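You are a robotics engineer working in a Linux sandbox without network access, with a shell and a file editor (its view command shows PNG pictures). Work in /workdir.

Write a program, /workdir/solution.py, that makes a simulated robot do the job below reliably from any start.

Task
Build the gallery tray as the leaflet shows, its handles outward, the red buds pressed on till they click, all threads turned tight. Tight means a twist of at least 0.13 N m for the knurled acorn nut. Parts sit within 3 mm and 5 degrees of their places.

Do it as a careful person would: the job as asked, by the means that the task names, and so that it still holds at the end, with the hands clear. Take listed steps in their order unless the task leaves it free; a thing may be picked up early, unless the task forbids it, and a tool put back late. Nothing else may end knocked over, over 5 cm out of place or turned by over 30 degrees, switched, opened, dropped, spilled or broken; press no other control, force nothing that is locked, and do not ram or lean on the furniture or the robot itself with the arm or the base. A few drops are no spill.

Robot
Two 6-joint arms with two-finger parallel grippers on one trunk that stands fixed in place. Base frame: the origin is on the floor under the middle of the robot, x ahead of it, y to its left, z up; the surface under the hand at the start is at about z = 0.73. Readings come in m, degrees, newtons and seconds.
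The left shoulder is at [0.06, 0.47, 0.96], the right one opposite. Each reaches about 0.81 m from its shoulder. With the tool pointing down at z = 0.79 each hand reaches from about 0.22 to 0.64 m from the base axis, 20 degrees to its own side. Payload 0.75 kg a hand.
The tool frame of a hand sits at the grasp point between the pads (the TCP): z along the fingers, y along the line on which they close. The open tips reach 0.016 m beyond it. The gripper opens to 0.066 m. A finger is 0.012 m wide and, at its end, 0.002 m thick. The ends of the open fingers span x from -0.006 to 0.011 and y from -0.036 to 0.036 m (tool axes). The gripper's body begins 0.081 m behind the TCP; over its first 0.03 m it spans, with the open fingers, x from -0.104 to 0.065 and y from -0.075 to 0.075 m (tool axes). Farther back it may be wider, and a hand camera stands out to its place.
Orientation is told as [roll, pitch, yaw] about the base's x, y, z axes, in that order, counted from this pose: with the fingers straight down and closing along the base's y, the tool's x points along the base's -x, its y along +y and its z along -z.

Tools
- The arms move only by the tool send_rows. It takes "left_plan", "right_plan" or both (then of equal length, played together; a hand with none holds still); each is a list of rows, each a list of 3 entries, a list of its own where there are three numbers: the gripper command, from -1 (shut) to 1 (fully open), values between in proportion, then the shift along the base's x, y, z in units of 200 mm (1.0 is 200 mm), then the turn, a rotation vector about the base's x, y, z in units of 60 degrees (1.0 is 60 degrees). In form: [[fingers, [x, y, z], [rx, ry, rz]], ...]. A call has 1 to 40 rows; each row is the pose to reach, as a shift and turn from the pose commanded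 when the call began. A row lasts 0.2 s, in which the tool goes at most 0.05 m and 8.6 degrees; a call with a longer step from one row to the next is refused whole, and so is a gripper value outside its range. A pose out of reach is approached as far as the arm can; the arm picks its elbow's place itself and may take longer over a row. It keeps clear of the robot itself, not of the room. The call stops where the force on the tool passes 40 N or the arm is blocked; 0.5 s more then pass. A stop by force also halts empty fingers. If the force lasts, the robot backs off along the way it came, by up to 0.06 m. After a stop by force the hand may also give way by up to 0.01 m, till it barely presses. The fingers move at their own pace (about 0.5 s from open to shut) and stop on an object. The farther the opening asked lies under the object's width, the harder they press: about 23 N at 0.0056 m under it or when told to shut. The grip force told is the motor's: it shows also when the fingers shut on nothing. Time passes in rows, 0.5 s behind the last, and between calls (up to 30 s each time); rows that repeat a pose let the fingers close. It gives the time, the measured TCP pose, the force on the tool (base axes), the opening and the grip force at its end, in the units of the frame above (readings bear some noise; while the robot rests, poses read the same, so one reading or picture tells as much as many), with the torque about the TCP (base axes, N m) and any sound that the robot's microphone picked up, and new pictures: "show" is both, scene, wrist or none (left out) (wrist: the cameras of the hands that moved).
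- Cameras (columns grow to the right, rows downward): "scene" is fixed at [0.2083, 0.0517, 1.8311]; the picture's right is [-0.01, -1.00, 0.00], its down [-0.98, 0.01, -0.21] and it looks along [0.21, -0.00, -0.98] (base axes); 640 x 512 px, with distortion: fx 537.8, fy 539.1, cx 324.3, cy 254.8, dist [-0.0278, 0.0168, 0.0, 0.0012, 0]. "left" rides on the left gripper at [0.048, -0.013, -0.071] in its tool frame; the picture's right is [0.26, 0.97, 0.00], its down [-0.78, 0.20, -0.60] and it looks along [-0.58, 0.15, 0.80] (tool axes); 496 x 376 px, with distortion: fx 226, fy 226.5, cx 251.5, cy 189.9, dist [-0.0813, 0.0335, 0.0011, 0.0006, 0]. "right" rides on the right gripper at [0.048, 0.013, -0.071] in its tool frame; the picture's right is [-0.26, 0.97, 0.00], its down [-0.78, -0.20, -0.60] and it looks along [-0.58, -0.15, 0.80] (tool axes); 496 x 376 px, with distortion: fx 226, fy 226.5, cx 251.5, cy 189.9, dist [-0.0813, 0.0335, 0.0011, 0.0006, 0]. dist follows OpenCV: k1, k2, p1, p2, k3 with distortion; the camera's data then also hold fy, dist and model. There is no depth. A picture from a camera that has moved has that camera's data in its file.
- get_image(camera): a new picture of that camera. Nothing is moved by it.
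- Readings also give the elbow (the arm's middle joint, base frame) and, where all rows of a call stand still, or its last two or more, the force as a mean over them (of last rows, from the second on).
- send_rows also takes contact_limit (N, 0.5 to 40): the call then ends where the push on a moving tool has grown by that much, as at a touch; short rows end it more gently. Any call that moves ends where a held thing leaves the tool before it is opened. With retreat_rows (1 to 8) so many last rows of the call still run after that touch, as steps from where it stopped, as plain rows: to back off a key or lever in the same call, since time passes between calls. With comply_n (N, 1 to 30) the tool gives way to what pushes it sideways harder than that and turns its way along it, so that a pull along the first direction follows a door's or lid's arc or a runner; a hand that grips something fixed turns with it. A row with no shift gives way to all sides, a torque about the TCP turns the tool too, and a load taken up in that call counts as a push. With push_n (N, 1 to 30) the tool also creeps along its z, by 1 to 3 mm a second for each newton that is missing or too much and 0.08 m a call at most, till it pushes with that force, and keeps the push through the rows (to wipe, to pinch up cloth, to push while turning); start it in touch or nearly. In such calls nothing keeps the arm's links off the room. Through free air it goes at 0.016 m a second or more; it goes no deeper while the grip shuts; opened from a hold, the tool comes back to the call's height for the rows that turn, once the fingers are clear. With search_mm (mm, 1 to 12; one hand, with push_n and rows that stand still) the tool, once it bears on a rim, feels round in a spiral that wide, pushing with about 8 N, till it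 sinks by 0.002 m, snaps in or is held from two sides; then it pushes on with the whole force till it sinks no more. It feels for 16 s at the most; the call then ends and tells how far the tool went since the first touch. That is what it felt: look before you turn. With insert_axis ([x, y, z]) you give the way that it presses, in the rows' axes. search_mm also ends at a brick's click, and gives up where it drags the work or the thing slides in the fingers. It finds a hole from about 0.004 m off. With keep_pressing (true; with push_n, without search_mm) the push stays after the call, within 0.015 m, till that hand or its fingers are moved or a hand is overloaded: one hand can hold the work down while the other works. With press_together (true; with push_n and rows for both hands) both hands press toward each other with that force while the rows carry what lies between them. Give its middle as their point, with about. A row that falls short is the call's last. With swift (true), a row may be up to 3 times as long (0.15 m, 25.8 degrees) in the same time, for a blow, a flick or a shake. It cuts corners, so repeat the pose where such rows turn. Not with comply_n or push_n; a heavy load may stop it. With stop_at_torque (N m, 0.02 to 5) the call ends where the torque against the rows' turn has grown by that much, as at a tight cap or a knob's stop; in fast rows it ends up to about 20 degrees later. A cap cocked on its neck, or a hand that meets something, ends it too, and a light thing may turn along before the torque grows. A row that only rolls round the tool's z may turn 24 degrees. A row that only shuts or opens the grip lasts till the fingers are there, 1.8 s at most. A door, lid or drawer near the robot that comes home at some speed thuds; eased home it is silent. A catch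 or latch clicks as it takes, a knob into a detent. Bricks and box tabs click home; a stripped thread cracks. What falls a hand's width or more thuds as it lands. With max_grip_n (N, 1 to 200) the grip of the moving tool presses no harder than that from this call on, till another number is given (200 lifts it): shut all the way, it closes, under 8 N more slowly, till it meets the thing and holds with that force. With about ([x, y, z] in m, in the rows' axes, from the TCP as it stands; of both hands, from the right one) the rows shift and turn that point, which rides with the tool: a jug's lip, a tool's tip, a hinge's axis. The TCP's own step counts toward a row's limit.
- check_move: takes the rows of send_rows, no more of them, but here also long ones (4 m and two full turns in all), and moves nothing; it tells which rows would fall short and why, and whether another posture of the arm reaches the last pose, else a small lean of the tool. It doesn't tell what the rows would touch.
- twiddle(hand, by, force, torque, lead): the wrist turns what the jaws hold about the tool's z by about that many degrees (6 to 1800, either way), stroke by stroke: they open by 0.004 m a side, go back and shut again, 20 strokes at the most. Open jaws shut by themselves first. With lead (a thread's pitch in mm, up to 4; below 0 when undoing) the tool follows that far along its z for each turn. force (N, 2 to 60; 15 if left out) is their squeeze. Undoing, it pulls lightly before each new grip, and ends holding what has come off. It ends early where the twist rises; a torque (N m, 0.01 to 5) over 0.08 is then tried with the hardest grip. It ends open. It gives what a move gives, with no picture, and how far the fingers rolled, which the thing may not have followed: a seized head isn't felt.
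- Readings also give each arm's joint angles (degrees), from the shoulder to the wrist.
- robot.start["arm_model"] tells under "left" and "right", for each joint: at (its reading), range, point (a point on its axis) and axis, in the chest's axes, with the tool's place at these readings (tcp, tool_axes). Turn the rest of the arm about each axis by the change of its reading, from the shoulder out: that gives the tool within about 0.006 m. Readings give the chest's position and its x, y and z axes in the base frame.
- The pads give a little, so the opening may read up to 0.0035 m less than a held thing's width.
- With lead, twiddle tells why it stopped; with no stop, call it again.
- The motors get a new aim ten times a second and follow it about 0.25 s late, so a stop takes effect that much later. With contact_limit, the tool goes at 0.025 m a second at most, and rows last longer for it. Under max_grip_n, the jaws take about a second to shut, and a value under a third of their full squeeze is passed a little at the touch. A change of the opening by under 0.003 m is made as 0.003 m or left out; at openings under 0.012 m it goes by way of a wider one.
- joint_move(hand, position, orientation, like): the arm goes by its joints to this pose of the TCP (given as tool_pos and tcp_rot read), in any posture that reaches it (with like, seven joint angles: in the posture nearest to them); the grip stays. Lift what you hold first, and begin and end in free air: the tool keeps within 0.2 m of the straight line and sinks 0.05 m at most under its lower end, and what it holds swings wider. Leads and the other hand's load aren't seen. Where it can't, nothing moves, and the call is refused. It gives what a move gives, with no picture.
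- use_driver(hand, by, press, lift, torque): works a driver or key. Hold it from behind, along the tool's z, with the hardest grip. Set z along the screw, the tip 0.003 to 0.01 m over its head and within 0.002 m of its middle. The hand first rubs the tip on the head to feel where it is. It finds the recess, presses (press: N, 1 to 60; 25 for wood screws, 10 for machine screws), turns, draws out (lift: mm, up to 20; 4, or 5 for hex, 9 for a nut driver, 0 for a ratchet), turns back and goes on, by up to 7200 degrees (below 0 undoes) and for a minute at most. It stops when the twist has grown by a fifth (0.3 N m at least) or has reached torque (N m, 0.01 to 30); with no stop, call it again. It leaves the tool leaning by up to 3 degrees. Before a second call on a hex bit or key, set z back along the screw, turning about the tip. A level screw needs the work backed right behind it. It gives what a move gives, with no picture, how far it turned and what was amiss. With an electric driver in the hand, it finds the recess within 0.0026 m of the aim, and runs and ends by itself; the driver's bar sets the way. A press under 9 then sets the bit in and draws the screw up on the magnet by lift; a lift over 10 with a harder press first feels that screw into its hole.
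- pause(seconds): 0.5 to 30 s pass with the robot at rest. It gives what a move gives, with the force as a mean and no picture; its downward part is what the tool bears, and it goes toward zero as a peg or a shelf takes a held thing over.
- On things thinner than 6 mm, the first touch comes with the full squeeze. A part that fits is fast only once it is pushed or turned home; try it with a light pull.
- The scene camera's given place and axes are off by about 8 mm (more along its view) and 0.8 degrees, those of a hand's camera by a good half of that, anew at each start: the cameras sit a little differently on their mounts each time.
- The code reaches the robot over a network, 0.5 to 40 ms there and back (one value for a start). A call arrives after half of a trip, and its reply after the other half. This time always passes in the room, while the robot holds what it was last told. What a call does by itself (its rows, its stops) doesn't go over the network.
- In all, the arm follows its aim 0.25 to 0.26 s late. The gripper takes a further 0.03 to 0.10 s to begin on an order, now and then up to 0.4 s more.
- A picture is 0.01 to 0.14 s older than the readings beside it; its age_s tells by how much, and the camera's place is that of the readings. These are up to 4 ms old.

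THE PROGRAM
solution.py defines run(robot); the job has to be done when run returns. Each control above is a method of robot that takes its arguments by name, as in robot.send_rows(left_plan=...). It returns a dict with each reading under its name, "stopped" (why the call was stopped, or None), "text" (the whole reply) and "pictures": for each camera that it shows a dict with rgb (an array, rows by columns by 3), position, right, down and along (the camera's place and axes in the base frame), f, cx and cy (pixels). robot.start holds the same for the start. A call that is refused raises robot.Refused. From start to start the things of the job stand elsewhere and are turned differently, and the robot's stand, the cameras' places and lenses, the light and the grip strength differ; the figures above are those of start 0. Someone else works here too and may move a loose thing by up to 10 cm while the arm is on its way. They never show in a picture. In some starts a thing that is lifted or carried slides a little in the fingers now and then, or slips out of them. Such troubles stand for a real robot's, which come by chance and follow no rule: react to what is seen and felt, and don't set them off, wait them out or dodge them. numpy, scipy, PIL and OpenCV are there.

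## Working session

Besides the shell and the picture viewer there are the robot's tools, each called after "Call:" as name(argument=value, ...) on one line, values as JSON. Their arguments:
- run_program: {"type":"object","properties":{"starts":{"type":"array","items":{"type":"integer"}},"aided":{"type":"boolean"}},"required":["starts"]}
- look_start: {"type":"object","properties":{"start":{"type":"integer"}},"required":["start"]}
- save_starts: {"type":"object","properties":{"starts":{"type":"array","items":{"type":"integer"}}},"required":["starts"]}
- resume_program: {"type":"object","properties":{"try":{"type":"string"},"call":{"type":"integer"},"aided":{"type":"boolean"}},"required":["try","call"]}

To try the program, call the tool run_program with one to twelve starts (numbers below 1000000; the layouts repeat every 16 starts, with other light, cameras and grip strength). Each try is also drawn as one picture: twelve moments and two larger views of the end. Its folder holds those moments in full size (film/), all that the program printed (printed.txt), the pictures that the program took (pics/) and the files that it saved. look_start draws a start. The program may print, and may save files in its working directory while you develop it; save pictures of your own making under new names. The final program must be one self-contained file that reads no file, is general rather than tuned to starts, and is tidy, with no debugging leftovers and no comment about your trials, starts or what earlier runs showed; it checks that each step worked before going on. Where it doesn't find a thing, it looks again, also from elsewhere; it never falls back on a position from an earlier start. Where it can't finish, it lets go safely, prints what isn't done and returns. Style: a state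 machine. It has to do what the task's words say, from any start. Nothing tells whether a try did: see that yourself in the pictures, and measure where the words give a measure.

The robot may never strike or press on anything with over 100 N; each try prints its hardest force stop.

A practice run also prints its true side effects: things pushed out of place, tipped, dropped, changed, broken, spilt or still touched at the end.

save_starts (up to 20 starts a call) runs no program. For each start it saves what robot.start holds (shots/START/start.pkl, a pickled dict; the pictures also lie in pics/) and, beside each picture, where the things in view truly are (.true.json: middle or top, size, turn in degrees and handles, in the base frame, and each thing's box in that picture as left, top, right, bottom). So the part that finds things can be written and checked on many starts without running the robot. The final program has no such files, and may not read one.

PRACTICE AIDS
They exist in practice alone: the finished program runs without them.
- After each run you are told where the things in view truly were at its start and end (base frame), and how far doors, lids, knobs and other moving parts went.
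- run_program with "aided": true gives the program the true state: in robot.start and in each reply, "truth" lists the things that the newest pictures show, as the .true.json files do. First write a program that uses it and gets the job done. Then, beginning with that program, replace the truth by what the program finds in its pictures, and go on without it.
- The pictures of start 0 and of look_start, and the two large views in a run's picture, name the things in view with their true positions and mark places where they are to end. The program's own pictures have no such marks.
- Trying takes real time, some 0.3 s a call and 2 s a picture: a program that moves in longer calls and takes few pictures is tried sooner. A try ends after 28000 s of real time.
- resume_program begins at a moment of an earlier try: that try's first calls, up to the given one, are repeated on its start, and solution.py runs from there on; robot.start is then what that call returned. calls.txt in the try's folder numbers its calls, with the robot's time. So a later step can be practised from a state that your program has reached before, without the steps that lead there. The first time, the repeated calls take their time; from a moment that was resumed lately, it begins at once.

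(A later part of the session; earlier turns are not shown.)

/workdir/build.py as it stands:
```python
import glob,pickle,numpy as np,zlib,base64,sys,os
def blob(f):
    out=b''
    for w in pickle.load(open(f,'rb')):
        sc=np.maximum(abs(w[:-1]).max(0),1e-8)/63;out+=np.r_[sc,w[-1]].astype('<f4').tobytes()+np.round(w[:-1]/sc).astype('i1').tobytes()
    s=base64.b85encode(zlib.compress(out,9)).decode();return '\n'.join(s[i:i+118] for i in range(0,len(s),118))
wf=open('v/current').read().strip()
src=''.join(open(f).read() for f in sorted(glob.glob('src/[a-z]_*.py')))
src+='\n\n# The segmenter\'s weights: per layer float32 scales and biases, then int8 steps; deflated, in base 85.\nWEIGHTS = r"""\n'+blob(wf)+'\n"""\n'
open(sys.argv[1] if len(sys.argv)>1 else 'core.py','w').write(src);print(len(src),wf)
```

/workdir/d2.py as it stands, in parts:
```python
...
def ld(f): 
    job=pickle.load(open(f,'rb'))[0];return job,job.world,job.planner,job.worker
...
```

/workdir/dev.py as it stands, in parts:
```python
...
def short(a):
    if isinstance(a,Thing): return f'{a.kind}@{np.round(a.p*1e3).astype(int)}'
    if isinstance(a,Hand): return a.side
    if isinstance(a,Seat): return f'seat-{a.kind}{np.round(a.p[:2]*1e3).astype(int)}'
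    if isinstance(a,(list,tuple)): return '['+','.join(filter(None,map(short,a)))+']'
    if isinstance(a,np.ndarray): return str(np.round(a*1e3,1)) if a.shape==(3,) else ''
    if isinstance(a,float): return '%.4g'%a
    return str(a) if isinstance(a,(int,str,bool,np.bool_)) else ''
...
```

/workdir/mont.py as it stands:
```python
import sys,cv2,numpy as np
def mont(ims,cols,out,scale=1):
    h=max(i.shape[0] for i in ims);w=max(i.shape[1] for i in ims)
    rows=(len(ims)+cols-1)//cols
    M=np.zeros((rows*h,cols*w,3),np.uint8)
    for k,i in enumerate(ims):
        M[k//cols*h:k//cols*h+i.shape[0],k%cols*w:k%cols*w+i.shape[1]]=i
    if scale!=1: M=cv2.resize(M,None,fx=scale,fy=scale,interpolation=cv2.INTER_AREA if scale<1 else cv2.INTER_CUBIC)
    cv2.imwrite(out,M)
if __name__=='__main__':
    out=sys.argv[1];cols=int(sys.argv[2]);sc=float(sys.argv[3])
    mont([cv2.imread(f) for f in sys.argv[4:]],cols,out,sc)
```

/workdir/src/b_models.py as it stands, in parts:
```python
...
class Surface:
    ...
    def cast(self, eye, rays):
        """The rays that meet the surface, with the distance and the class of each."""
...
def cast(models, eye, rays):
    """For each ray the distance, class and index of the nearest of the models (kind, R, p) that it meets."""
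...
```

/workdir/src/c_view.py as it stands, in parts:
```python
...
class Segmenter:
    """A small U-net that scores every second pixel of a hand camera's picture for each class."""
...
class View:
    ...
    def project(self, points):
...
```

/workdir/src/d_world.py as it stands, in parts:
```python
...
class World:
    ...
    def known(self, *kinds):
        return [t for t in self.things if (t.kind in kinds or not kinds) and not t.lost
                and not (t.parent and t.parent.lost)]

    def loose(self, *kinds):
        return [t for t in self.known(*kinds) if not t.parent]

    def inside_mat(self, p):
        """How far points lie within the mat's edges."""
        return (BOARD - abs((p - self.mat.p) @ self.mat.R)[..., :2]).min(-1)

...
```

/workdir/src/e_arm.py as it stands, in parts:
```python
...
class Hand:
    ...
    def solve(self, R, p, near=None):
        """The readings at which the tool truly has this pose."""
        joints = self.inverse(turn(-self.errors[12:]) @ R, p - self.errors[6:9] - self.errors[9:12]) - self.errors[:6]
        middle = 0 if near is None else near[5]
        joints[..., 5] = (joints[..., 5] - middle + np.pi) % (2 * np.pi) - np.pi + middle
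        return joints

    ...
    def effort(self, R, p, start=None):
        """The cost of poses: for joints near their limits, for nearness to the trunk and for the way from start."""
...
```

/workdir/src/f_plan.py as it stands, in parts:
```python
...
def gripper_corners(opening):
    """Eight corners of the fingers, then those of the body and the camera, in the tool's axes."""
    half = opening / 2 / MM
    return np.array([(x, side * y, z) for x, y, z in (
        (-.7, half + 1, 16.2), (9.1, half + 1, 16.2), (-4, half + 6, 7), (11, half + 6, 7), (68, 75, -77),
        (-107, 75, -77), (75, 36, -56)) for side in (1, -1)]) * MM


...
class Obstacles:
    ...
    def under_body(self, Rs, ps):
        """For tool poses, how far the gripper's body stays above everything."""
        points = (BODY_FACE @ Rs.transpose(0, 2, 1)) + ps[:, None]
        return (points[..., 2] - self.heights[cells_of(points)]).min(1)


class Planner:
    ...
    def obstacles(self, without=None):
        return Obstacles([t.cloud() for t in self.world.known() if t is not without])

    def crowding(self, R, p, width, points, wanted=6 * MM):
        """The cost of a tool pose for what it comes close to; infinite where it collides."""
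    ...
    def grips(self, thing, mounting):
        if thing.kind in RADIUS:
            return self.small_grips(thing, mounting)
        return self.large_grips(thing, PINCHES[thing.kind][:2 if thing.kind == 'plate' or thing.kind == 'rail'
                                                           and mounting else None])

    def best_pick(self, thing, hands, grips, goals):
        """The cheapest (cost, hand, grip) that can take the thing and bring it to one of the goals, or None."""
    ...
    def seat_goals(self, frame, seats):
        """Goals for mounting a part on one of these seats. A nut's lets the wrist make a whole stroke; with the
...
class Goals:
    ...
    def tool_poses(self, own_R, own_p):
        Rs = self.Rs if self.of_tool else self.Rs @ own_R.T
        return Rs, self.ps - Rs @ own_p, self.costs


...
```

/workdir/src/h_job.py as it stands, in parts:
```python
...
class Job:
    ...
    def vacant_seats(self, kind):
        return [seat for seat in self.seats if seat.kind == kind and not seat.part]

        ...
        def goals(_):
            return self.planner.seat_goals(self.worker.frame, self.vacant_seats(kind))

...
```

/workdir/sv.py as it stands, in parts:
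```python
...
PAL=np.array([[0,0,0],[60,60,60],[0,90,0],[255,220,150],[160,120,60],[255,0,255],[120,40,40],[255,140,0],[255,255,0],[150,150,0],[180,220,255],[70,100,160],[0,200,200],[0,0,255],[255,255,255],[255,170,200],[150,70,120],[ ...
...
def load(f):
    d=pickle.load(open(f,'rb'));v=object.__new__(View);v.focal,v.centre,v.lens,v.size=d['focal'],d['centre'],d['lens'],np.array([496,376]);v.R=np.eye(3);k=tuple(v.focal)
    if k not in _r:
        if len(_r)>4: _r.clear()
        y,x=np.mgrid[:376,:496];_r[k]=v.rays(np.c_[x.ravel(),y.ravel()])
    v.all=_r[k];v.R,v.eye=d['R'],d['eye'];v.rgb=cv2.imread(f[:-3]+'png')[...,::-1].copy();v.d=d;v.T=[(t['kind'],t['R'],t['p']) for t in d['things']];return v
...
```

```bash
cd /workdir; cat d2.py plan.py; ./trc runs/038_start47 581 596 190; ./trc runs/038_start47 908 931 190 | grep -v look; ls runs/038_start47/ck | tr '\n' ' ' | tail -c 400
```

```text
from dev import *
import glob,__main__
class Obj: pass
class Arm: pass
__main__.Obj,__main__.Arm=Obj,Arm
def ld(f): 
    job=pickle.load(open(f,'rb'))[0];return job,job.world,job.planner,job.worker
if __name__=='__main__':
  for f in sys.argv[1:]:
    job,W,P,w=ld(f);t=W.known('plate')[0];h=w.left;goals=P.seat_goals(w.frame,job.open_seats('plate'));ob=P.obstacles(t)
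    print(f,short(w.frame),heading(w.frame.R[:,0])/DEG,short(t),'effort',P.plate_effort(*w.frame.pose()))
    for g in P.grips(t,True):
        e=h.effort(g.R,g.p)
        if e==np.inf: continue
        out=[]
        for d in(1,12,23):
            R,p=drooped(*t.pose(),g.pad,d);Rs,ps,_=goals.tool_poses(g.R.T@R,(p-g.p)@g.R);k=np.argmin(P.span(ps))
            out.append('%.1f q%s/%d c%.1f'%(P.best_goal(h,g.R.T@R,(p-g.p)@g.R,g.hold,goals,h.solve(g.R,g.p),ob)[0],np.round(h.solve(Rs[k],ps[k])/DEG).astype(int)[1:],h.solve(Rs[k],ps[k]+goals.rise*UP)[2]/DEG,P.crowding(Rs[k],ps[k],g.hold+.006,ob.points,.001)))
        print(short(g.pad),'%.1f %.1f %.1f'%(g.cost,e,P.crowding(g.R,P.off_the_floor(g).p,g.width,ob.points)),out)
"""plan drawings of checkpoints"""
import dev,sys,pickle,mont
from dev import *
try: from mock import Obj,Arm
except Exception: pass
COL=dict(frame=(0,0,0),plate=(0,0,160),rail=(0,160,200),handle=(120,120,120),baluster=(255,0,0),rosette=(200,0,200),nut=(0,170,255),bud=(0,0,255),mat=(0,160,0))
def plan(job,name=''):
    im=np.full((270,600,3),255,'u1');U=lambda p:np.stack([(.66-p[...,1])*520,(.73-p[...,0])*520],-1).astype('i4');W=job.world
    for y in(.47,-.47): cv2.circle(im,tuple(map(int,U(np.array([.06,y])))),int(.585*520),(200,200,200))
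    for k in job.planner.kept_free.values(): cv2.polylines(im,[cv2.convexHull(U(k))],True,(255,220,180))
    for t in [W.mat]+W.known():
        if t is None: continue
        c=t.cloud()
        if t.kind in('mat','plate'): cv2.polylines(im,[cv2.convexHull(U(c))],True,COL[t.kind])
        else:
            for u in U(c): im[np.clip(u[1],0,269),np.clip(u[0],0,599)]=COL[t.kind]
    cv2.putText(im,name+' '+job.state,(5,262),0,.45,(0,0,0));return im
if __name__=='__main__':
    mont.mont([plan(pickle.load(open(f,'rb'))[0],f[-22:]) for f in sys.argv[1:]],2,'v/m.png')
 581  875.0     look l 581 plat:0.93/242 rail:0.80/247/s27 fram:0.33/6X hand:0.48/198X/s26 | frame[ 0.  -0.6  0. ]t0/0
 581  875.0 ===== nut
 581  875.0 find [nut]
 581  875.0 transfer [[nut@[ 277 -166  745],nut@[298  46 739],nut@[ 410 -237  749]]]
 581  875.0   pick [nut@[298  46 739],[left,right],False]
 581  875.0     grasp [nut@[298  46 739],[left,right]]
 582  882.0       go l 2 [282.5  49.9 775.5] miss [0.8 1.4 1.5] [ 0.1  0.1 -0.2]  op31.0 Fz1 q [  65   35   95  -12   44 -122]
 583  882.0       look l 583  | 
 584  883.6       go l 1 [282.6  50.1 775.7] miss [0.5 1.  0.1] [ 0.2  0.  -0. ]  op31.0 Fz2 q [  65   35   95  -12   43 -122]
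 586  885.7       joint_move left None [0.2862, 0.0509, 0.7626] [0.3, 11.0, 164.7]
 586  885.7       go l 1 [282.6  50.1 754.3] miss [ 0.7 -2.4  6.7] [-0.7 -0.  -0.1]  op31.0 Fz13 q [  65   37   95  -13   41 -121]
 587  886.9       go l 1 [282.6  50.1 754.3] miss [ 0.8 -2.1  6.7] [-0.6 -0.1 -0. ]  op31.0 Fz12 q [  65   37   95  -13   41 -121]
 590  889.7       line_up 1.0 [-1. -0.  0.] h12.3
 592  891.8       sink 749.3 miss 12.5 off [ 1.4 -5.8 12.5] op31.0 Fz10
 594  893.4       fingers [] -> 0.0
 595  894.4       fingers [0.0312] -> 31.0
 595  894.4       SETBACK the fingers did not close on the nut
 595  894.4 free_hands []
 595  894.4   let_go [left,0.007,0.07]
 596  895.3     fingers [0.038] -> 38.0
 908 1373.9     go l 1 [284.3  47.4 833.7] miss [ 0.6 -0.3  0.2] [-0.1  0.1  0.1]  op38.0 Fz-4 q [ 67  28  96 -17  48  65]
 908 1373.9 ===== nut
 908 1373.9 find [nut]
 908 1373.9 transfer [[nut@[293  47 750]]]
 908 1373.9   pick [nut@[293  47 750],[left,right],False]
 908 1373.9     grasp [nut@[293  47 750],[left,right]]
 909 1376.3       go l 1 [286.5  48.3 788. ] miss [ 0.5 -1.2 -0.2] [-0.2 -0.2 -0.1]  op31.0 Fz2 q [ 65  35  94 -12  45  60]
 911 1378.7       go l 1 [292.6  46.  787.3] miss [0.7 0.8 0. ] [-0.3  0.1  0.1]  op31.0 Fz1 q [ 65  37  90 -13  51  79]
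 913 1380.5       go l 1 [292.3  44.  787.4] miss [ 0.5 -0.6 -0. ] [-0.2  0.1  0. ]  op31.0 Fz1 q [ 65  37  89 -13  51  78]
 914 1381.8       go l 1 [292.3  44.  765.9] miss [-0.5  0.5 -1. ] [ 0.4  0.2 -0. ]  op31.0 Fz2 q [ 65  40  89 -14  49  79]
 915 1382.7       line_up 1.0 [-0.3 -1.   0. ] h3.8
 916 1383.9       sink 760.9 miss 0.6 off [ 0.1 -0.5  0.6] op31.0 Fz2
 917 1384.8       fingers [] -> 0.0
 918 1386.2       fingers [0.0312] -> 31.0
 918 1386.2       SETBACK the fingers did not close on the nut
 918 1386.2 free_hands []
 918 1386.2   let_go [left,0.007,0.07]
 919 1387.1     fingers [0.038] -> 38.0
 920 1389.1     go l 1 [292.5  40.2 835.4] miss [ 0.6  0.2 -0.8] [0.1 0.1 0.1]  op38.0 Fz-3 q [ 65  32  88 -12  57  76]
 920 1389.1 ===== nut
 920 1389.1 find [nut]
 920 1389.1 transfer [[nut@[299  45 750]]]
 920 1389.1   pick [nut@[299  45 750],[left,right],False]
 920 1389.1     grasp [nut@[299  45 750],[left,right]]
 922 1399.1       go l 3 [290.5  43.9 787.3] miss [-0.2 -0.5  0.7] [ 0.1 -0.2 -0.1]  op31.0 Fz2 q [  53   48   72   23   76 -132]
 924 1401.0       go l 1 [297.9  43.8 779.7] miss [-0.5 -0.7 -0.7] [ 0.1  0.1 -0.2]  op31.0 Fz1 q [  52   49   71   23   75 -130]
 926 1402.9       go l 1 [297.1  43.8 757. ] miss [-0.2  0.1  0.3] [ 0.1  0.1 -0.2]  op31.0 Fz2 q [  52   51   71   23   73 -131]
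 928 1404.8       line_up 0.8 [-0.   0.8  0. ] h2.8
 930 1406.6       sink 752.0 miss -1.5 off [ 1.   1.2 -1.5] op31.0 Fz3
 931 1407.6       fingers [] -> 17.1
 931 1407.6   put_down [left]
1.pkl 0437.pkl 0464.pkl 0477.pkl 0581.pkl 0597.pkl 0615.pkl 0630.pkl 0720.pkl 0735.pkl 0751.pkl 0766.pkl 0781.pkl 0875.pkl 0893.pkl 0908.pkl 0920.pkl 0938.pkl 0953.pkl 0965.pkl 0978.pkl 0991.pkl 1005.pkl 1017.pkl 1029.pkl 1043.pkl 1055.pkl 1067.pkl 1081.pkl 1094.pkl 1109.pkl 1122.pkl 1134.pkl 1147.pkl 1162.pkl 1176.pkl 1189.pkl s0270.pkl s0595.pkl s0732.pkl s0748.pkl s0890.pkl s0906.pkl s0918.pkl 
```

```bash
cd /workdir; cat > /tmp/t3.py <<'E'
from d2 import *
job,W,P,w=ld('runs/038_start47/ck/0978.pkl')
print([short(t) for t in W.known()]); h=w.left
t=W.loose('nut')[0];goals=P.seat_goals(w.frame,job.vacant_seats('nut'));ob=P.obstacles(t)
print([short(s) for s in job.vacant_seats('nut')],goals.costs,t.failures,job.visits)
g=list(P.grips(t,True))[0]
Rs,ps,c=goals.tool_poses(g.R.T@t.R,(t.p-g.p)@g.R)
for R,p in zip(Rs,ps): print(short(p),h.solve(R,p)/DEG,h.effort(R,p),h.effort(R,p+goals.rise*UP),ob.under_body(R[None],p[None]),P.crowding(R,p,g.hold+goals.spare,ob.points,goals.gap))
print(P.best_pick(t,[h],P.grips(t,True),goals))
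job,W,P,w=ld('runs/038_start47/ck/s0595.pkl')
t=min(W.loose('nut'),key=lambda t:abs(t.p[1]-.046));print(short(t),t.R[:,2],W.inside_mat(t.middle)*1e3)
c,h,g=P.best_pick(t,W.hands,P.grips(t,False),None);C=gripper_corners(g.width)[:8]@g.R.T+g.p;print(c,np.c_[C*1e3,W.inside_mat(C)*1e3])
E
python /tmp/t3.py; rm -f v/m.png; M=or Z=2 C=130,60,370,260 W=4 python sv.py 038_start47 583 910 967 1031
```

```text
['plate@[488 331 762]', 'rail@[489 331 795]', 'frame@[489 331 740]', 'handle@[492 444 803]', 'handle@[487 219 802]', 'baluster@[531 218 765]', 'nut@[533 219 809]', 'nut@[370  85 740]', 'nut@[443 221 810]', 'rosette@[ 313 -143  738]', 'rosette@[348 205 740]', 'bud@[320  45 748]', 'baluster@[443 220 765]', 'baluster@[417 333 765]', 'baluster@[447 444 765]', 'nut@[537 443 809]', 'baluster@[536 442 765]', 'baluster@[562 329 765]', 'bud@[354 271 748]']
['seat-nut[112  45]'] [0.] 6 Counter({'nut': 18, 'baluster': 9, 'make_room': 5, 'rail': 5, 'handle': 4, 'draw': 2, 'survey': 1, 'plate': 1})
[446.2 444.1 828. ] [  3.   20.5 109.    2.2  52.1 156. ] 0.07167319207769551 0.0740871810887534 [0.1] 0.0
(np.float64(0.47105828017364554), <core.Hand object at 0x7f7a09939400>, Grip(cost=np.float64(0.20039109127337634), R=array([[-0.9, -0.5,  0. ],
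       [-0.5,  0.9,  0. ],
       [-0. ,  0. , -1. ]]), p=array([0.4, 0.1, 0.8]), pad=array([0.4, 0.1, 0.7]), closing=array([-0.5,  0.9,  0. ]), width=0.031200000000000002, hold=0.0182))
nut@[298  46 739] [-1.   0.3  0. ] -23.389548519076154
0.021853519820013594 [[280.   33.5 733.8 -29.5]
 [289.1  65.5 733.8 -20.4]
 [289.4  30.9 734.8 -20.1]
 [298.5  62.8 734.8 -11.1]
 [274.6  29.9 742.6 -34.9]
 [286.4  71.4 742.6 -23.2]
 [288.9  25.8 744.2 -20.5]
 [300.8  67.4 744.2  -8.8]]
```

View /workdir/v/m.png

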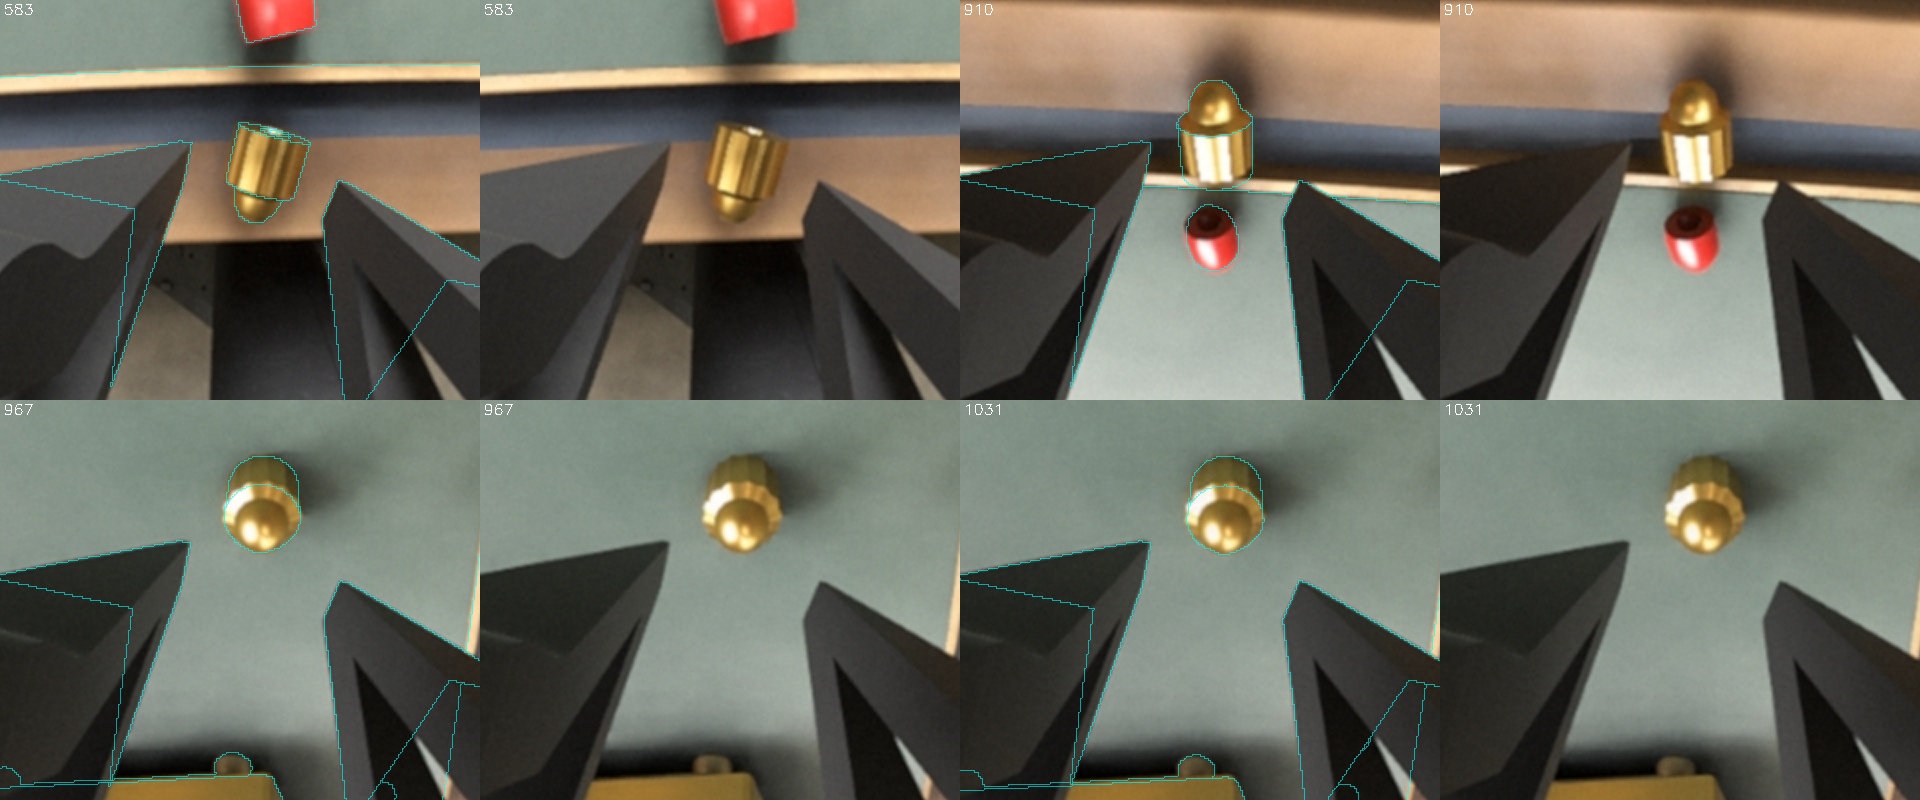

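```bash
cd /workdir; echo v/w8.pkl > v/current; python build.py; cat v/l5.log | tail -8; rm -f v/m.png; M=rc W=6 python sv.py 038_start45 409 411 430 432 038_start53:487 038_start53:491 038_start53:530 038_start53:532 038_start46:1012; python - <<'E'
import cv2;im=cv2.imread('v/m.png');cv2.imwrite('v/m.png',cv2.resize(im,None,fx=.66,fy=.66,interpolation=cv2.INTER_AREA))
E
cat l5.py
```

```text
440854 v/w8.pkl
038_start45 148 37
038_start43 199 59
038_start46 209 57
038_start47 205 59
038_start51 134 37
038_start53 173 45
"""l5.py run... : label the snapshots of runs -> ds/"""
import os;os.environ['OMP_NUM_THREADS']=os.environ['OPENBLAS_NUM_THREADS']='1'
from l4 import *
import core,types
cv2.setNumThreads(0)
KIND={'cast foot frame':'frame','chased oblong plate':'plate','baluster':'baluster','gallery rail':'rail','scroll handle':'handle','rosette':'rosette','knurled acorn nut':'nut','enamel bud':'bud'}
MID={k:(core.CLOUDS[k].min(0)+core.CLOUDS[k].max(0))/2 for k in core.COUNT}
def mid(t): return t['p']+t['R']@MID[t['kind']]
def cam(f,d,he):
    c=object.__new__(g0.Cam);c.R,c.c,c.f,c.pp,c.d=d['R'].copy(),d['eye'].copy(),d['focal'],d['centre'],d['lens'];c.rgb=cv2.imread(f[:-3]+'png')[...,::-1].copy()
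    c.he,c.name=he,d['side'];c.st={c.name+'_opening':d['opening']};c.fm=fmask(c);return c
def rigid(c,T,idx,Ls,sp,sr,pivot,extra=None):
    """move T[idx] together; returns T, score"""
    T=list(T);x0=np.zeros(6);pr=np.r_[[1/sp]*3,[1/sr]*3]**2;score=0
    for Lw in Ls:
        S=[(Pl@T[i][1].T+T[i][2],n) for i,Pl,n,k,K in samples(M,c,T,idx,c.fm if extra is None else extra) if len(Pl)]
        if sum(len(s[0]) for s in S)<8: return T,0
        Pw,n=(np.concatenate(a) for a in zip(*S));off,w=match(c,Pw,n,Lw);g=grad(c,Pw,n);J=np.c_[g,np.cross(Pw-pivot,g)];x=np.zeros(6)
        for _ in range(3): ww=w/(1+((off-J@x)/(.3*Lw))**2);x=np.linalg.solve(J.T@(J*ww[:,None])*.5+np.diag(pr),J.T@(ww*off)*.5-pr*x0)
        x0+=x;score=np.mean(w*(abs(off-J@x)<.7))
        for i in idx: k,R,p=T[i];T[i]=(k,turn(x[3:])@R,pivot+turn(x[3:])@(p-pivot)+x[:3])
    return T,score
def blob(c,centre,r):
    ray=(allrays(c)@c.R.T);to=centre-c.c;along=ray@to;return ((to@to-along**2<r*r)&(along>0)).reshape(376,496)
def other_arm(c,side,joints,errors,opening):
    h=object.__new__(core.Hand);h.sign=-1 if side=='left' else 1;h.shoulder=np.array([.06,-h.sign*.47,.96]);h.joints,h.errors=joints,errors
    R,p=h.pose();pl=h.chain(joints+errors[:6])[3];out=np.zeros((376,496),'u1');inn=out.copy()
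    def hull(m,P):
        Q=(P-c.c)@c.R;ok=(Q[:,2]>.03)&(np.hypot(Q[:,0],Q[:,1])<2.2*Q[:,2])
        if ok.sum()>2: cv2.fillConvexPoly(m,cv2.convexHull(c.pc(Q[ok]).astype('i4')),1)
    def box(lo,hi): return np.array([(x,y,z) for x in np.linspace(lo[0],hi[0],4) for y in np.linspace(lo[1],hi[1],4) for z in np.linspace(lo[2],hi[2],3)])*MM@R.T+p
    ball=unit(np.random.default_rng(0).normal(size=(40,3)));w=opening*500
    hull(out,box((-110,-80,-170),(95,80,-50)));hull(inn,box((-25,-35,-160),(25,35,-90)))
    for s in(1,-1):
        hull(out,np.r_[box((-6,s*(w-4),10),(14,s*(w+8),20)),box((-34,s*(w-4),-85),(36,s*(w+40),-30))])
    for a,b in zip([pl[0],pl[2],pl[4]],[pl[2],pl[4],pl[5]]):
        for t in np.linspace(0,1,6)[:-1]: seg=np.r_[a+(b-a)*t+0*ball,a+(b-a)*(t+.2)+0*ball];hull(out,seg+np.r_[ball,ball]*.075);hull(inn,seg+np.r_[ball,ball]*.015)
    return out>0,inn>0
def label_run(run,only=None):
    fs=sorted(glob.glob(f'runs/{run}/snap/*.pkl'));D=[pickle.load(open(f,'rb')) for f in fs];he={d['side']:d['he'] for d in D};err={d['side']:d['errors'] for d in D}
    rows=pickle.load(open(f'runs/{run}/rows.pkl','rb')) if os.path.exists(f'runs/{run}/rows.pkl') else [];n=0;out=[]
    pool=[(d['n'],t) for d in D for t in d['things'] if t['kind'] in MID and t['parent'] not in('left','right') and (t['parent'] or t['fit'] and t['fit'][2] and t['fit'][0]>.6)]
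    for j,(f,d) in enumerate(zip(fs,D)):
        name=f'{run}_{d["n"]}'
        if only and d['n'] not in only or not only and os.path.exists(f'ds/{name}.npy') or not d['truth']: continue
        c=cam(f,d,he[d['side']]);cur=[dict(t) for t in d['things'] if t['kind'] in MID];Ob=[dict(d['things'][0],ok=True)];blobs=[];boxes=[]
        for u in d['truth']:
            k=KIND.get(u['name']);ce=np.array(u['centre'])
            if not k: continue
            t=min((t for t in cur if t['kind']==k and 'ok' not in t),key=lambda t:norm(mid(t)-ce),default=None)
            if t and norm(mid(t)-ce)<(.012 if t['parent'] in he else .006): t['ok']=True;Ob.append(t);continue
            P=[(abs(m-d['n']),i) for i,(m,t) in enumerate(pool) if t['kind']==k and norm(mid(t)-ce)<.0045 and min(abs(core.tilt_of(t['R'])/DEG-x) for x in(u['tilt'],180-u['tilt']))<8 and (k in core.RADIUS or abs((core.heading(t['R'][:,0])/DEG-u['yaw']+45)%90-45)<3)]
            if P: Ob.append(dict(pool[min(P)[1]][1],ok=True,fit=None))
            elif k in core.RADIUS or k=='handle': blobs.append((ce,.021 if k!='handle' else .068))
            else: blobs.append((ce,.175))
        for t in cur:
            if 'ok' in t: continue
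            unlisted=t['kind'] in('bud','nut');t['ok']=unlisted and bool(t['parent'] or t['fit'] and t['fit'][0]>.5)
            if unlisted or not any(o['kind']==t['kind'] and norm(mid(o)-mid(t))<(.02 if t['kind'] in core.RADIUS else .1) for o in Ob): Ob.append(t)
        for m,t in pool:
            if t['kind'] in('bud','nut') and t['parent']!='frame' and m>d['n']-60 and not any(norm(mid(o)-mid(t))<.012 for o in Ob[1:]) and not any(norm(b[0]-mid(t))<.006 for b in blobs): blobs.append((mid(t),.016))
        prep(c);T=[(t['kind'],t['R'],t['p']) for t in Ob]+fing(c);held=[i for i,t in enumerate(Ob) if t['parent'] in he];fixed=[i for i in range(len(Ob)) if i not in held and Ob[i]['ok']]
        oth='right' if d['side']=='left' else 'left';r=[x for x in rows if x[0]<d['n']]
        arm=other_arm(c,oth,np.delete(r[-1][2][oth+'_joint angles'],2)*DEG,err.get(oth,np.zeros(15)),r[-1][2][oth+'_opening']) if r else None
        fm=c.fm.copy()
        if arm: fm[arm[0]&(c.rgb.max(2)<110)]=1
        pivot=c.c+c.R[:,2]*.15;T,s0=rigid(c,T,fixed,(4,3,2),.0015,.008,pivot,fm)
        if s0<.25 and not held and not only: drop(c);continue
        tray=[i for i in fixed if Ob[i]['parent']=='frame' or Ob[i]['kind']=='frame']
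        if len(tray)>1: T,_=rigid(c,T,tray,(3,2),.001,.006,T[tray[0]][2],fm)
        for i in held:
            starts=[T[i]];k=Ob[i]['kind']
            if Ob[i]['parent']==d['side']:
                for e in D[max(j-3,0):j+4]:
                    starts+=[(k,d['R']@e['R'].T@t['R'],d['eye']+d['R']@e['R'].T@(t['p']-e['eye'])) for t in e['things'] if e is not d and e['side']==d['side'] and t['id']==Ob[i]['id'] and t['parent']==d['side'] and t['fit'] and t['fit'][2]]
            pv=T[-1][2]+T[-1][1][:,2]*.012 if Ob[i]['parent']==d['side'] else mid(Ob[i]);C=[rigid(c,T[:i]+[s]+T[i+1:],[i],(4,3,2,1.5),.001,.04 if k in core.RADIUS else .015,pv,fm) for s in starts[:4]];T=max(C,key=lambda x:x[1])[0]
        keep=c.fm;c.fm=fm;T,q=tight(M,c,T,range(len(Ob)));c.fm=keep
        lim={'mat':.3,'plate':.3,'frame':.35,'baluster':.38,'rail':.42};good_tray=sum(q[i][0]*q[i][1] for i in tray if i in q)>.45*sum(q[i][1] for i in tray if i in q)>25
        bad=[i for i,o in enumerate(Ob) if not o['ok'] or q.get(i,(1,0))[0]<lim.get(o['kind'],.45)*(.5 if i in tray and good_tray else 1)]
        L,W=finish(M,c,T,len(Ob),bad);own=(L==FINGER)
        rd=cv2.erode((red(c)&(c.rgb[...,0]>2*c.rgb[...,1].astype(int))&(L==MAT)).astype('u1'),np.ones((3,3)));L[(cv2.dilate(rd,np.ones((9,9)))>0)&~own&(L!=BUD_SIDE)]=255
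        for ce,r in blobs: L[blob(c,ce,r)&~own]=255
        if arm:
            dark=cv2.erode(((c.rgb.max(2)<125)&(c.rgb.max(2).astype(int)-c.rgb.min(2)<14)).astype('u1'),np.ones((5,5)))>0
            L[arm[0]&~own]=255;L[arm[1]|arm[0]&dark&(W<0)]=FINGER
        out.append((name,c,L,' '.join(f'{Ob[i]["kind"][:4]}{"*"*(i in held)}:{q.get(i,(0,))[0]:.2f}' for i in range(len(Ob)) if i in q and(i in bad or i in held))))
        if not only: store(name,c,L);out=[];n+=1
    return out or n
if __name__=='__main__':
    if sys.argv[1]=='show':
        import mont,sv;ims=[]
        for a in sys.argv[2:]:
            run,ns=a.split(':')
            for name,c,L,txt in label_run(run,[int(x) for x in ns.split(',')]):
                im=sv.edges(c.rgb,L);im[L==255]=(im[L==255]*.6+np.array([100,0,100])).astype('u1');im=im[...,::-1].copy();cv2.putText(im,name[9:]+' '+txt,(3,14),0,.4,(255,255,255));ims.append(im)
        mont.mont(ims,4,'v/m.png')
    else:
        for run in sys.argv[1:]: t=time.time();print(run,label_run(run),round(time.time()-t),flush=True)
```

View /workdir/v/m.png

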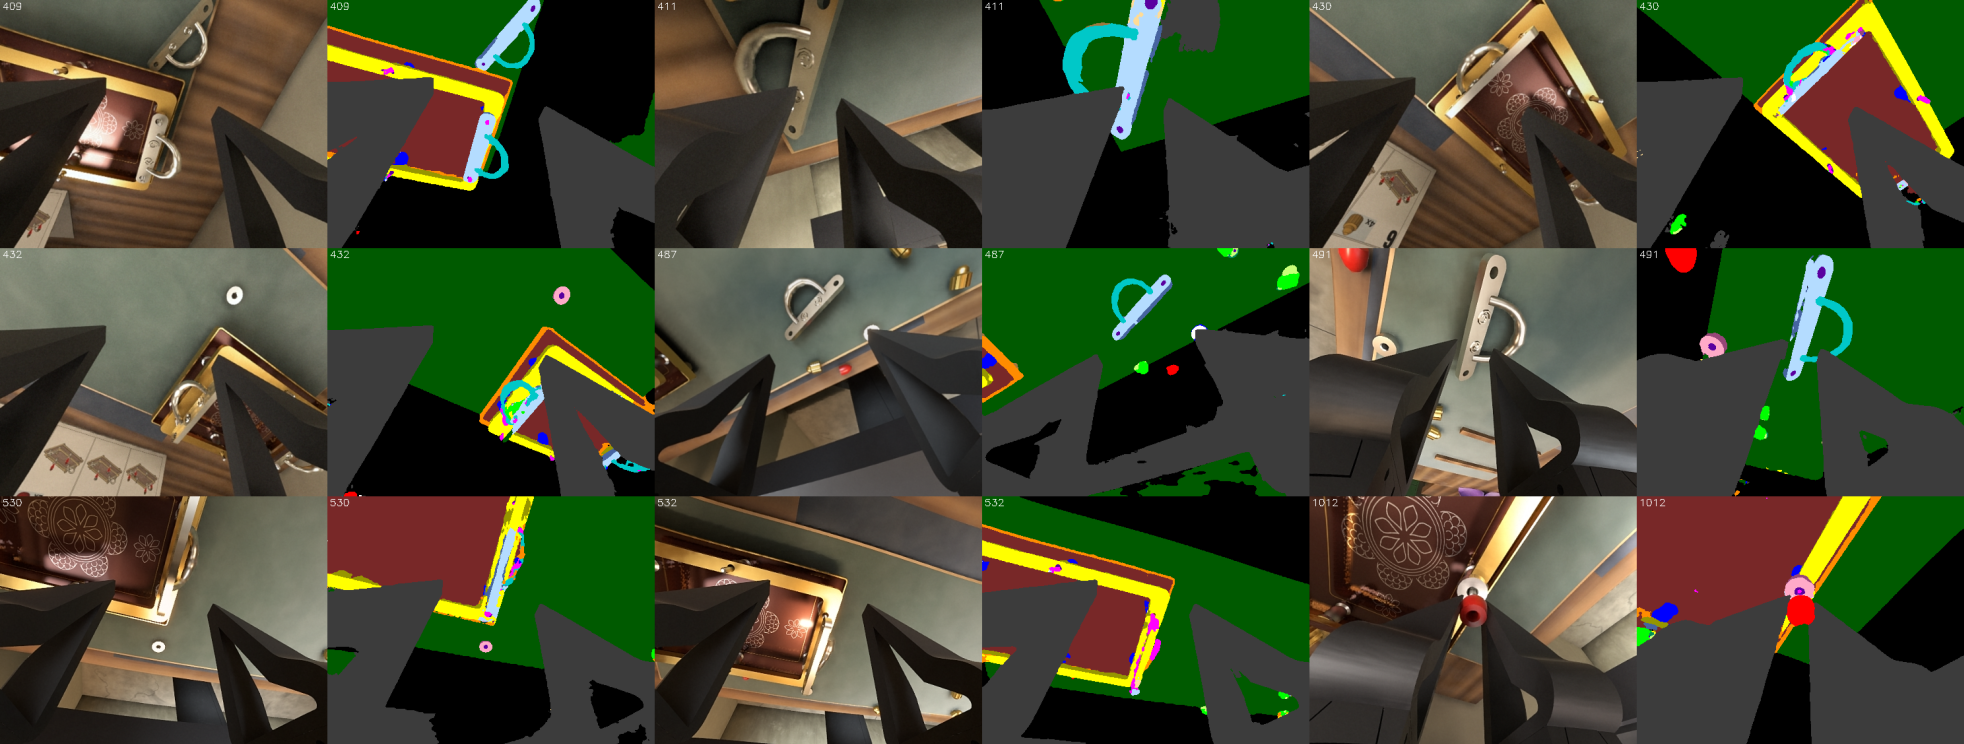

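```bash
cd /workdir; cat train.py; ls ds | wc -l; free -m
```

```text
import os;os.environ['OMP_NUM_THREADS']=os.environ['OPENBLAS_NUM_THREADS']='1'
import numpy as np,cv2,glob,pickle,sys,time,scipy.sparse as sp,multiprocessing as mp
from numpy.lib.stride_tricks import as_strided
cv2.setNumThreads(0);NC=23;S=160;CH=(24,40,56,72);DN=(1,1,1,3);UPN=(1,2,2)
def cols(x,k,st):
    pad=(k-st)//2
    if pad: x=np.pad(x,((pad,pad),(pad,pad),(0,0)))
    h,w,c=x.shape;h=(h-k)//st+1;w=(w-k)//st+1;s=x.strides
    return as_strided(x,(h,w,k,k*c),(s[0]*st,s[1]*st,s[0],s[2])).reshape(h*w,-1),h,w
def shapes():
    L=[(4,3,CH[0])]
    for l,c in enumerate(CH): L+=[(2,CH[l-1],c)]*(l>0)+[(3,c,c)]*DN[l]
    for l in(2,1,0): L+=[(1,CH[l+1],CH[l])]+[(3,CH[l],CH[l])]*UPN[l]
    return L+[(1,CH[0],32),(1,32,NC)]
SH=shapes()
def net(Wt,img,loss=None):
    it=iter(range(len(SH)));G=[None]*len(SH);tape=[]
    def conv(x,relu=True):
        i=next(it);k,ci,co=SH[i];W=Wt[i];st=2 if k%2==0 else 1;C,h,w=cols(np.maximum(x,0) if relu else x,k,st);y=C@W[:-1];y+=W[-1]
        def back(d):
            d2=d.reshape(-1,co);G[i]=np.vstack([C.T@d2,np.ones(len(d2),'f4')@d2])
            if not relu: return
            if k==3: e=(cols(d,3,1)[0]@W[:-1].reshape(9,ci,co)[::-1].transpose(0,2,1).reshape(-1,ci)).reshape(x.shape)
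            else: e=(d2@W[:-1].T).reshape(h,w,k,k*ci).transpose(0,2,1,3).reshape(x.shape)
            e*=x>0;return e
        if loss: tape.append(back)
        return y.reshape(h,w,co)
    x=conv(img,False);sk=[]
    for l in range(4):
        if l: x=conv(x)
        for _ in range(DN[l]): x=x+conv(x)
        sk.append(x)
    for l in(2,1,0):
        x=conv(x).repeat(2,0).repeat(2,1)+sk[l]
        for _ in range(UPN[l]): x=x+conv(x)
    y=conv(conv(x))
    if not loss: return y
    val,d=loss(y);d=tape.pop()(d);d=tape.pop()(d);ds=[]
    for l in(0,1,2):
        for _ in range(UPN[l]): d=d+tape.pop()(d)
        ds.append(d);d=tape.pop()(d[::2,::2]+d[1::2,::2]+d[::2,1::2]+d[1::2,1::2])
    for l in(3,2,1,0):
        if l<3: d=d+ds[l]
        for _ in range(DN[l]): d=d+tape.pop()(d)
        d=tape.pop()(d)
    return val,G
def infer(Wt,rgb): return net(Wt,np.pad(rgb,((0,8),(0,0),(0,0)),'edge').astype('f4')/64-1.7)[:188]
GROUPS=[(13,14),(15,16),(17,18,19),(20,21),(10,11,12)]
def index(files):
    C=[[] for g in GROUPS]
    for f in files:
        a=np.load(f);L=a[...,3]
        for g,out in zip(GROUPS,C):
            m=np.isin(L,g);m|=(L==22)&(cv2.dilate(m.astype('u1'),np.ones((15,15)))>0);n,cc,st,_=cv2.connectedComponentsWithStats(m.astype('u1'))
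            for i in range(1,n):
                x,y,w,h,ar=st[i]
                if ar<330 or x<3 or y<3 or x+w>493 or y+h>373: continue
                mm=(cc[y-3:y+h+3,x-3:x+w+3]==i).astype('u1');p=a[y-3:y+h+3,x-3:x+w+3]
                if np.isin(p[...,3][cv2.dilate(mm,np.ones((5,5)))>mm],(0,2)).mean()>.97: out.append((p.copy(),mm))
    return C
POOL=[]
def crop(rng,files,cut):
    hard=POOL.pop(rng.integers(len(POOL))) if len(POOL)>200 and rng.random()<.5 else None;fi=hard[0] if hard else rng.integers(len(files))
    a=np.load(files[fi]);L=a[...,3].copy();im=a[...,:3].copy();u=rng.random()
    if hard: c=np.array(hard[1:3])+rng.uniform(-35,35,2)
    else:
        pick=(L>12)&(L<22) if u<.4 else (L==5) if u<.55 else (L>2)&(L<255)&(L!=6) if u<.85 else L<255
        k=np.flatnonzero(pick[::2,::2]);k=k[rng.integers(len(k))] if len(k) else rng.integers(188*248);c=np.array([k%248,k//248])*2.+rng.uniform(-50,50,2)
    z=np.exp(rng.uniform(-.3,.5)) if rng.random()<.6 else 1.;c=np.clip(c,60/z,[496-60/z,376-60/z])
    pasted=not hard and rng.random()<PASTE
    if pasted:
        for _ in range(rng.integers(1,5)):
            C=cut[rng.choice(5,p=[.3,.2,.22,.18,.1])];p,m=C[rng.integers(len(C))];s=np.exp(rng.uniform(-.2,.45));A=cv2.getRotationMatrix2D((m.shape[1]/2,m.shape[0]/2),rng.uniform(0,360),s);r=int(max(m.shape)*s*.72)+1
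            at=(c+rng.uniform(-65,65,2)/z).astype(int);x0,y0=np.clip(at-r,0,[495,375]);x1,y1=np.clip(at+r,[x0+1,y0+1],[496,376]);A[:,2]+=at-[x0,y0]-np.array(m.shape[::-1])/2;sz=(x1-x0,y1-y0)
            al=cv2.warpAffine(m.astype('f4'),A,sz);sl=np.s_[y0:y1,x0:x1]
            if rng.random()<.6: al*=(L[sl]!=1)&(L[sl]!=255)
            near=cv2.distanceTransformWithLabels(1-m,2,3,labelType=cv2.DIST_LABEL_PIXEL)[1];pl=p[...,3][m>0][near-1];L[sl]=np.where(al>.5,cv2.warpAffine(pl,A,sz,flags=0,borderMode=1),L[sl])
            al=cv2.GaussianBlur(al,(0,0),rng.uniform(.4,.8))[...,None];im[sl]=im[sl]*(1-al)+np.minimum(cv2.warpAffine(p[...,:3].copy(),A,sz,flags=2,borderMode=1)*rng.uniform(.7,1.15),255)*al
    A=cv2.getRotationMatrix2D(tuple(c),rng.uniform(0,360) if rng.random()<.35 else rng.normal()*8,z);A[:,2]+=S/2-.5-c
    if rng.random()<.5: A[0]*=-1;A[0,2]+=S-1
    x=cv2.warpAffine(im,A,(S,S),flags=cv2.INTER_CUBIC,borderMode=cv2.BORDER_REPLICATE).astype('f4')/255
    if rng.random()<.3: x=cv2.GaussianBlur(x,(0,0),rng.uniform(.4,1.))
    g=x@np.full((3,1),1/3,'f4');x=g+(x-g)*np.float32(np.exp(rng.normal()*.13));x=cv2.pow(np.maximum(x,0),float(np.exp(rng.normal()*.12)))*np.exp(rng.normal()*.18+rng.normal(size=3)*.05).astype('f4')
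    if rng.random()<.05: x*=np.float32(np.exp(rng.uniform(.3,.85)))
    x+=rng.standard_normal((S,S,3),'f4')*np.float32(rng.random()**2*.025);x=np.clip(x,0,1)*np.float32(255/64)-np.float32(1.7)
    r=int(S*.72/z);x0,y0=np.maximum(c.astype(int)-r,0);Ls=L[y0:int(c[1])+r,x0:int(c[0])+r];K=np.ones((7,7),'u1');Lp=np.where((Ls==255),0,Ls).astype('u1');hi=cv2.dilate(Lp,K)
    w=(1+(hi!=cv2.erode(Lp,K))*(3+4*(hi>2))+3*((hi>9)|(hi==5)))*(Ls!=255);k=np.flatnonzero(rng.random(w.shape,'f4')<w*(.035*z*z))
    uv=np.c_[k%w.shape[1]+x0,k//w.shape[1]+y0]@A[:,:2].T+A[:,2];q=(uv-.5)/2;ok=((q>=0)&(q<S/2-1)).all(1);q=q[ok];t=Ls.ravel()[k[ok]];i=q.astype(int);f=(q-i).astype('f4');n=len(t);b=i[:,1]*(S//2)+i[:,0]
    B=sp.csr_matrix((np.c_[(1-f[:,0])*(1-f[:,1]),f[:,0]*(1-f[:,1]),(1-f[:,0])*f[:,1],f[:,0]*f[:,1]].ravel(),np.c_[b,b+1,b+S//2,b+S//2+1].ravel(),np.arange(n+1)*4),(n,(S//2)**2))
    def loss(y):
        l=B@y.reshape(-1,NC);l-=l.max(1,keepdims=True);p=np.exp(np.maximum(l,-30));p/=p.sum(1,keepdims=True);pt=p[np.arange(n),t].copy();p[np.arange(n),t]-=1
        bad=np.flatnonzero((pt<.15)&((t>2)|(p[:,:3].sum(1)<-.5)));gen=hard[3]+1 if hard else 0
        if not pasted and gen<4:
            for _ in range(min(rng.poisson(len(bad)/140),3 if gen==0 else 1)): j=k[ok][bad[rng.integers(len(bad))]];POOL.append((fi,j%w.shape[1]+x0,j//w.shape[1]+y0,gen))
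            del POOL[:-1500]
        p*=(pt/(pt+ROB))[:,None]/2500;return np.array([-np.log(pt+1e-3).sum(),n,(pt>.5).sum()]),np.ascontiguousarray(B.T@p).reshape(y.shape)
    return x,loss
def ns(G):
    X=G/(np.linalg.norm(G)+1e-9);T=X.shape[0]>X.shape[1];X=X.T if T else X
    for _ in range(5): A=X@X.T;X=3.4445*X+(-4.775*A+2.0315*A@A)@X
    return X.T if T else X
def grads(rng,W,files,cut,n):
    tot=0;Gs=None
    for _ in range(n):
        x,loss=crop(rng,files,cut);v,G=net(W,x,loss);tot=tot+v;Gs=G if Gs is None else [a+b for a,b in zip(Gs,G)]
    return tot,Gs
def worker(conn,files,cut,n):
    global ROB
    rng=np.random.default_rng()
    while True: W,ROB=conn.recv();conn.send(grads(rng,W,files,cut,n))
if __name__=='__main__':
    out,mins,lr,procs,PASTE=sys.argv[1],float(sys.argv[2]),float(sys.argv[3]),int(sys.argv[4]),float(sys.argv[5]);rng=np.random.default_rng();files=sorted(glob.glob('ds/*.npy'));cut=index(files[::1+len(files)//1500]);print(len(files),[len(c) for c in cut],flush=True);files+=[f for f in files if f[3:6].isdigit() and int(f[3:6])>=int(os.environ.get('NEW',999))]*int(os.environ.get('REP',1))
    W=pickle.load(open(sys.argv[6],'rb')) if len(sys.argv)>6 else [np.vstack([rng.normal(size=(k*k*a,b))*(.7 if k==3 else 1.2)/np.sqrt(k*k*a),np.zeros(b)]).astype('f4') for k,a,b in SH];N=12//procs;conn=None;warm=len(sys.argv)>6
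    if procs>1: conn,c2=mp.Pipe();mp.Process(target=worker,args=(c2,files,cut,N),daemon=True).start()
    m=[0*w for w in W];v=[0*w+1e-12 for w in W];t0=time.time();step=0;acc=0;last=0
    while (f:=(time.time()-t0)/60/mins)<1:
        step+=1;ROB=np.float32(.004 if f>.15 or warm else 1e-20)
        if conn: conn.send((W,ROB))
        tot,G=grads(rng,W,files,cut,N)
        if conn: t2,G2=conn.recv();tot=tot+t2;G=[a+b for a,b in zip(G,G2)]
        acc=acc+tot;e=lr*min(step/50,1,(1-f)/.7+.01);gn=np.sqrt(sum((g*g).sum() for g in G));avg=gn if step==1 else .98*avg+.02*min(gn,2*avg);sc=min(1,1.5*avg/gn)
        for i,(w,g) in enumerate(zip(W,G)):
            g=g*np.float32(sc);m[i]=.9*m[i]+.1*g;v[i]=.99*v[i]+.01*g*g;u=m[i]/(np.sqrt(v[i]/(1-.99**step))+1e-9)*.4
            if i<len(W)-1: u[:-1]=ns(.9*m[i][:-1]+.1*g[:-1])
            w*=np.float32(1-e*.01);w-=np.float32(e)*u
        if f>last+.05: last=f;print(step,round(f,2),(acc[[0,2]]/acc[1]).round(4),len(POOL),np.bincount([h[3] for h in POOL]+[0]),flush=True);acc=0;pickle.dump(W,open(out,'wb'))
    pickle.dump(W,open(out,'wb'));print('done',step)
4069
               total        used        free      shared  buff/cache   available
Mem:            3984         397        3175          13         667        3586
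Swap:              0           0           0
```

```bash
cd /workdir; cat > bd.py <<'E'
from sv import *
rng=np.random.default_rng(int(sys.argv[1]));kind=sys.argv[2];seg=Segmenter();fs=sorted(glob.glob('runs/03[58]_*/snap/*.pkl'));rng.shuffle(fs);ims=[]
for f in fs:
    d=pickle.load(open(f,'rb'));ts=[t for t in d['things'] if t['kind']==kind and t['fit'] and t['fit'][1]>24]
    if not ts: continue
    v=load(f);t=ts[rng.integers(len(ts))];c=v.project(t['p']+t['R'][:,2]*.01).astype(int)
    if min(c[0],c[1],496-c[0],376-c[1])<26: continue
    L=cast(v.T,v.eye,v.all@v.R.T)[1].reshape(376,496).astype('u1');sl=np.s_[c[1]-24:c[1]+24,c[0]-24:c[0]+24]
    a=cv2.resize(v.rgb[sl],None,fx=2,fy=2,interpolation=cv2.INTER_CUBIC);b=cv2.resize(PAL[L[sl]],None,fx=1,fy=1,interpolation=0);e=PAL[cv2.resize(seg(v.rgb),None,fx=2,fy=2).argmax(2)][sl]
    ims.append(np.hstack([a,np.vstack([b,e])])[...,::-1].copy())
    if len(ims)==72: break
mont.mont(ims,12,'v/m.png')
E
rm -f v/m.png; python bd.py 0 bud; ls v/m.png
```

```text
v/m.png
```

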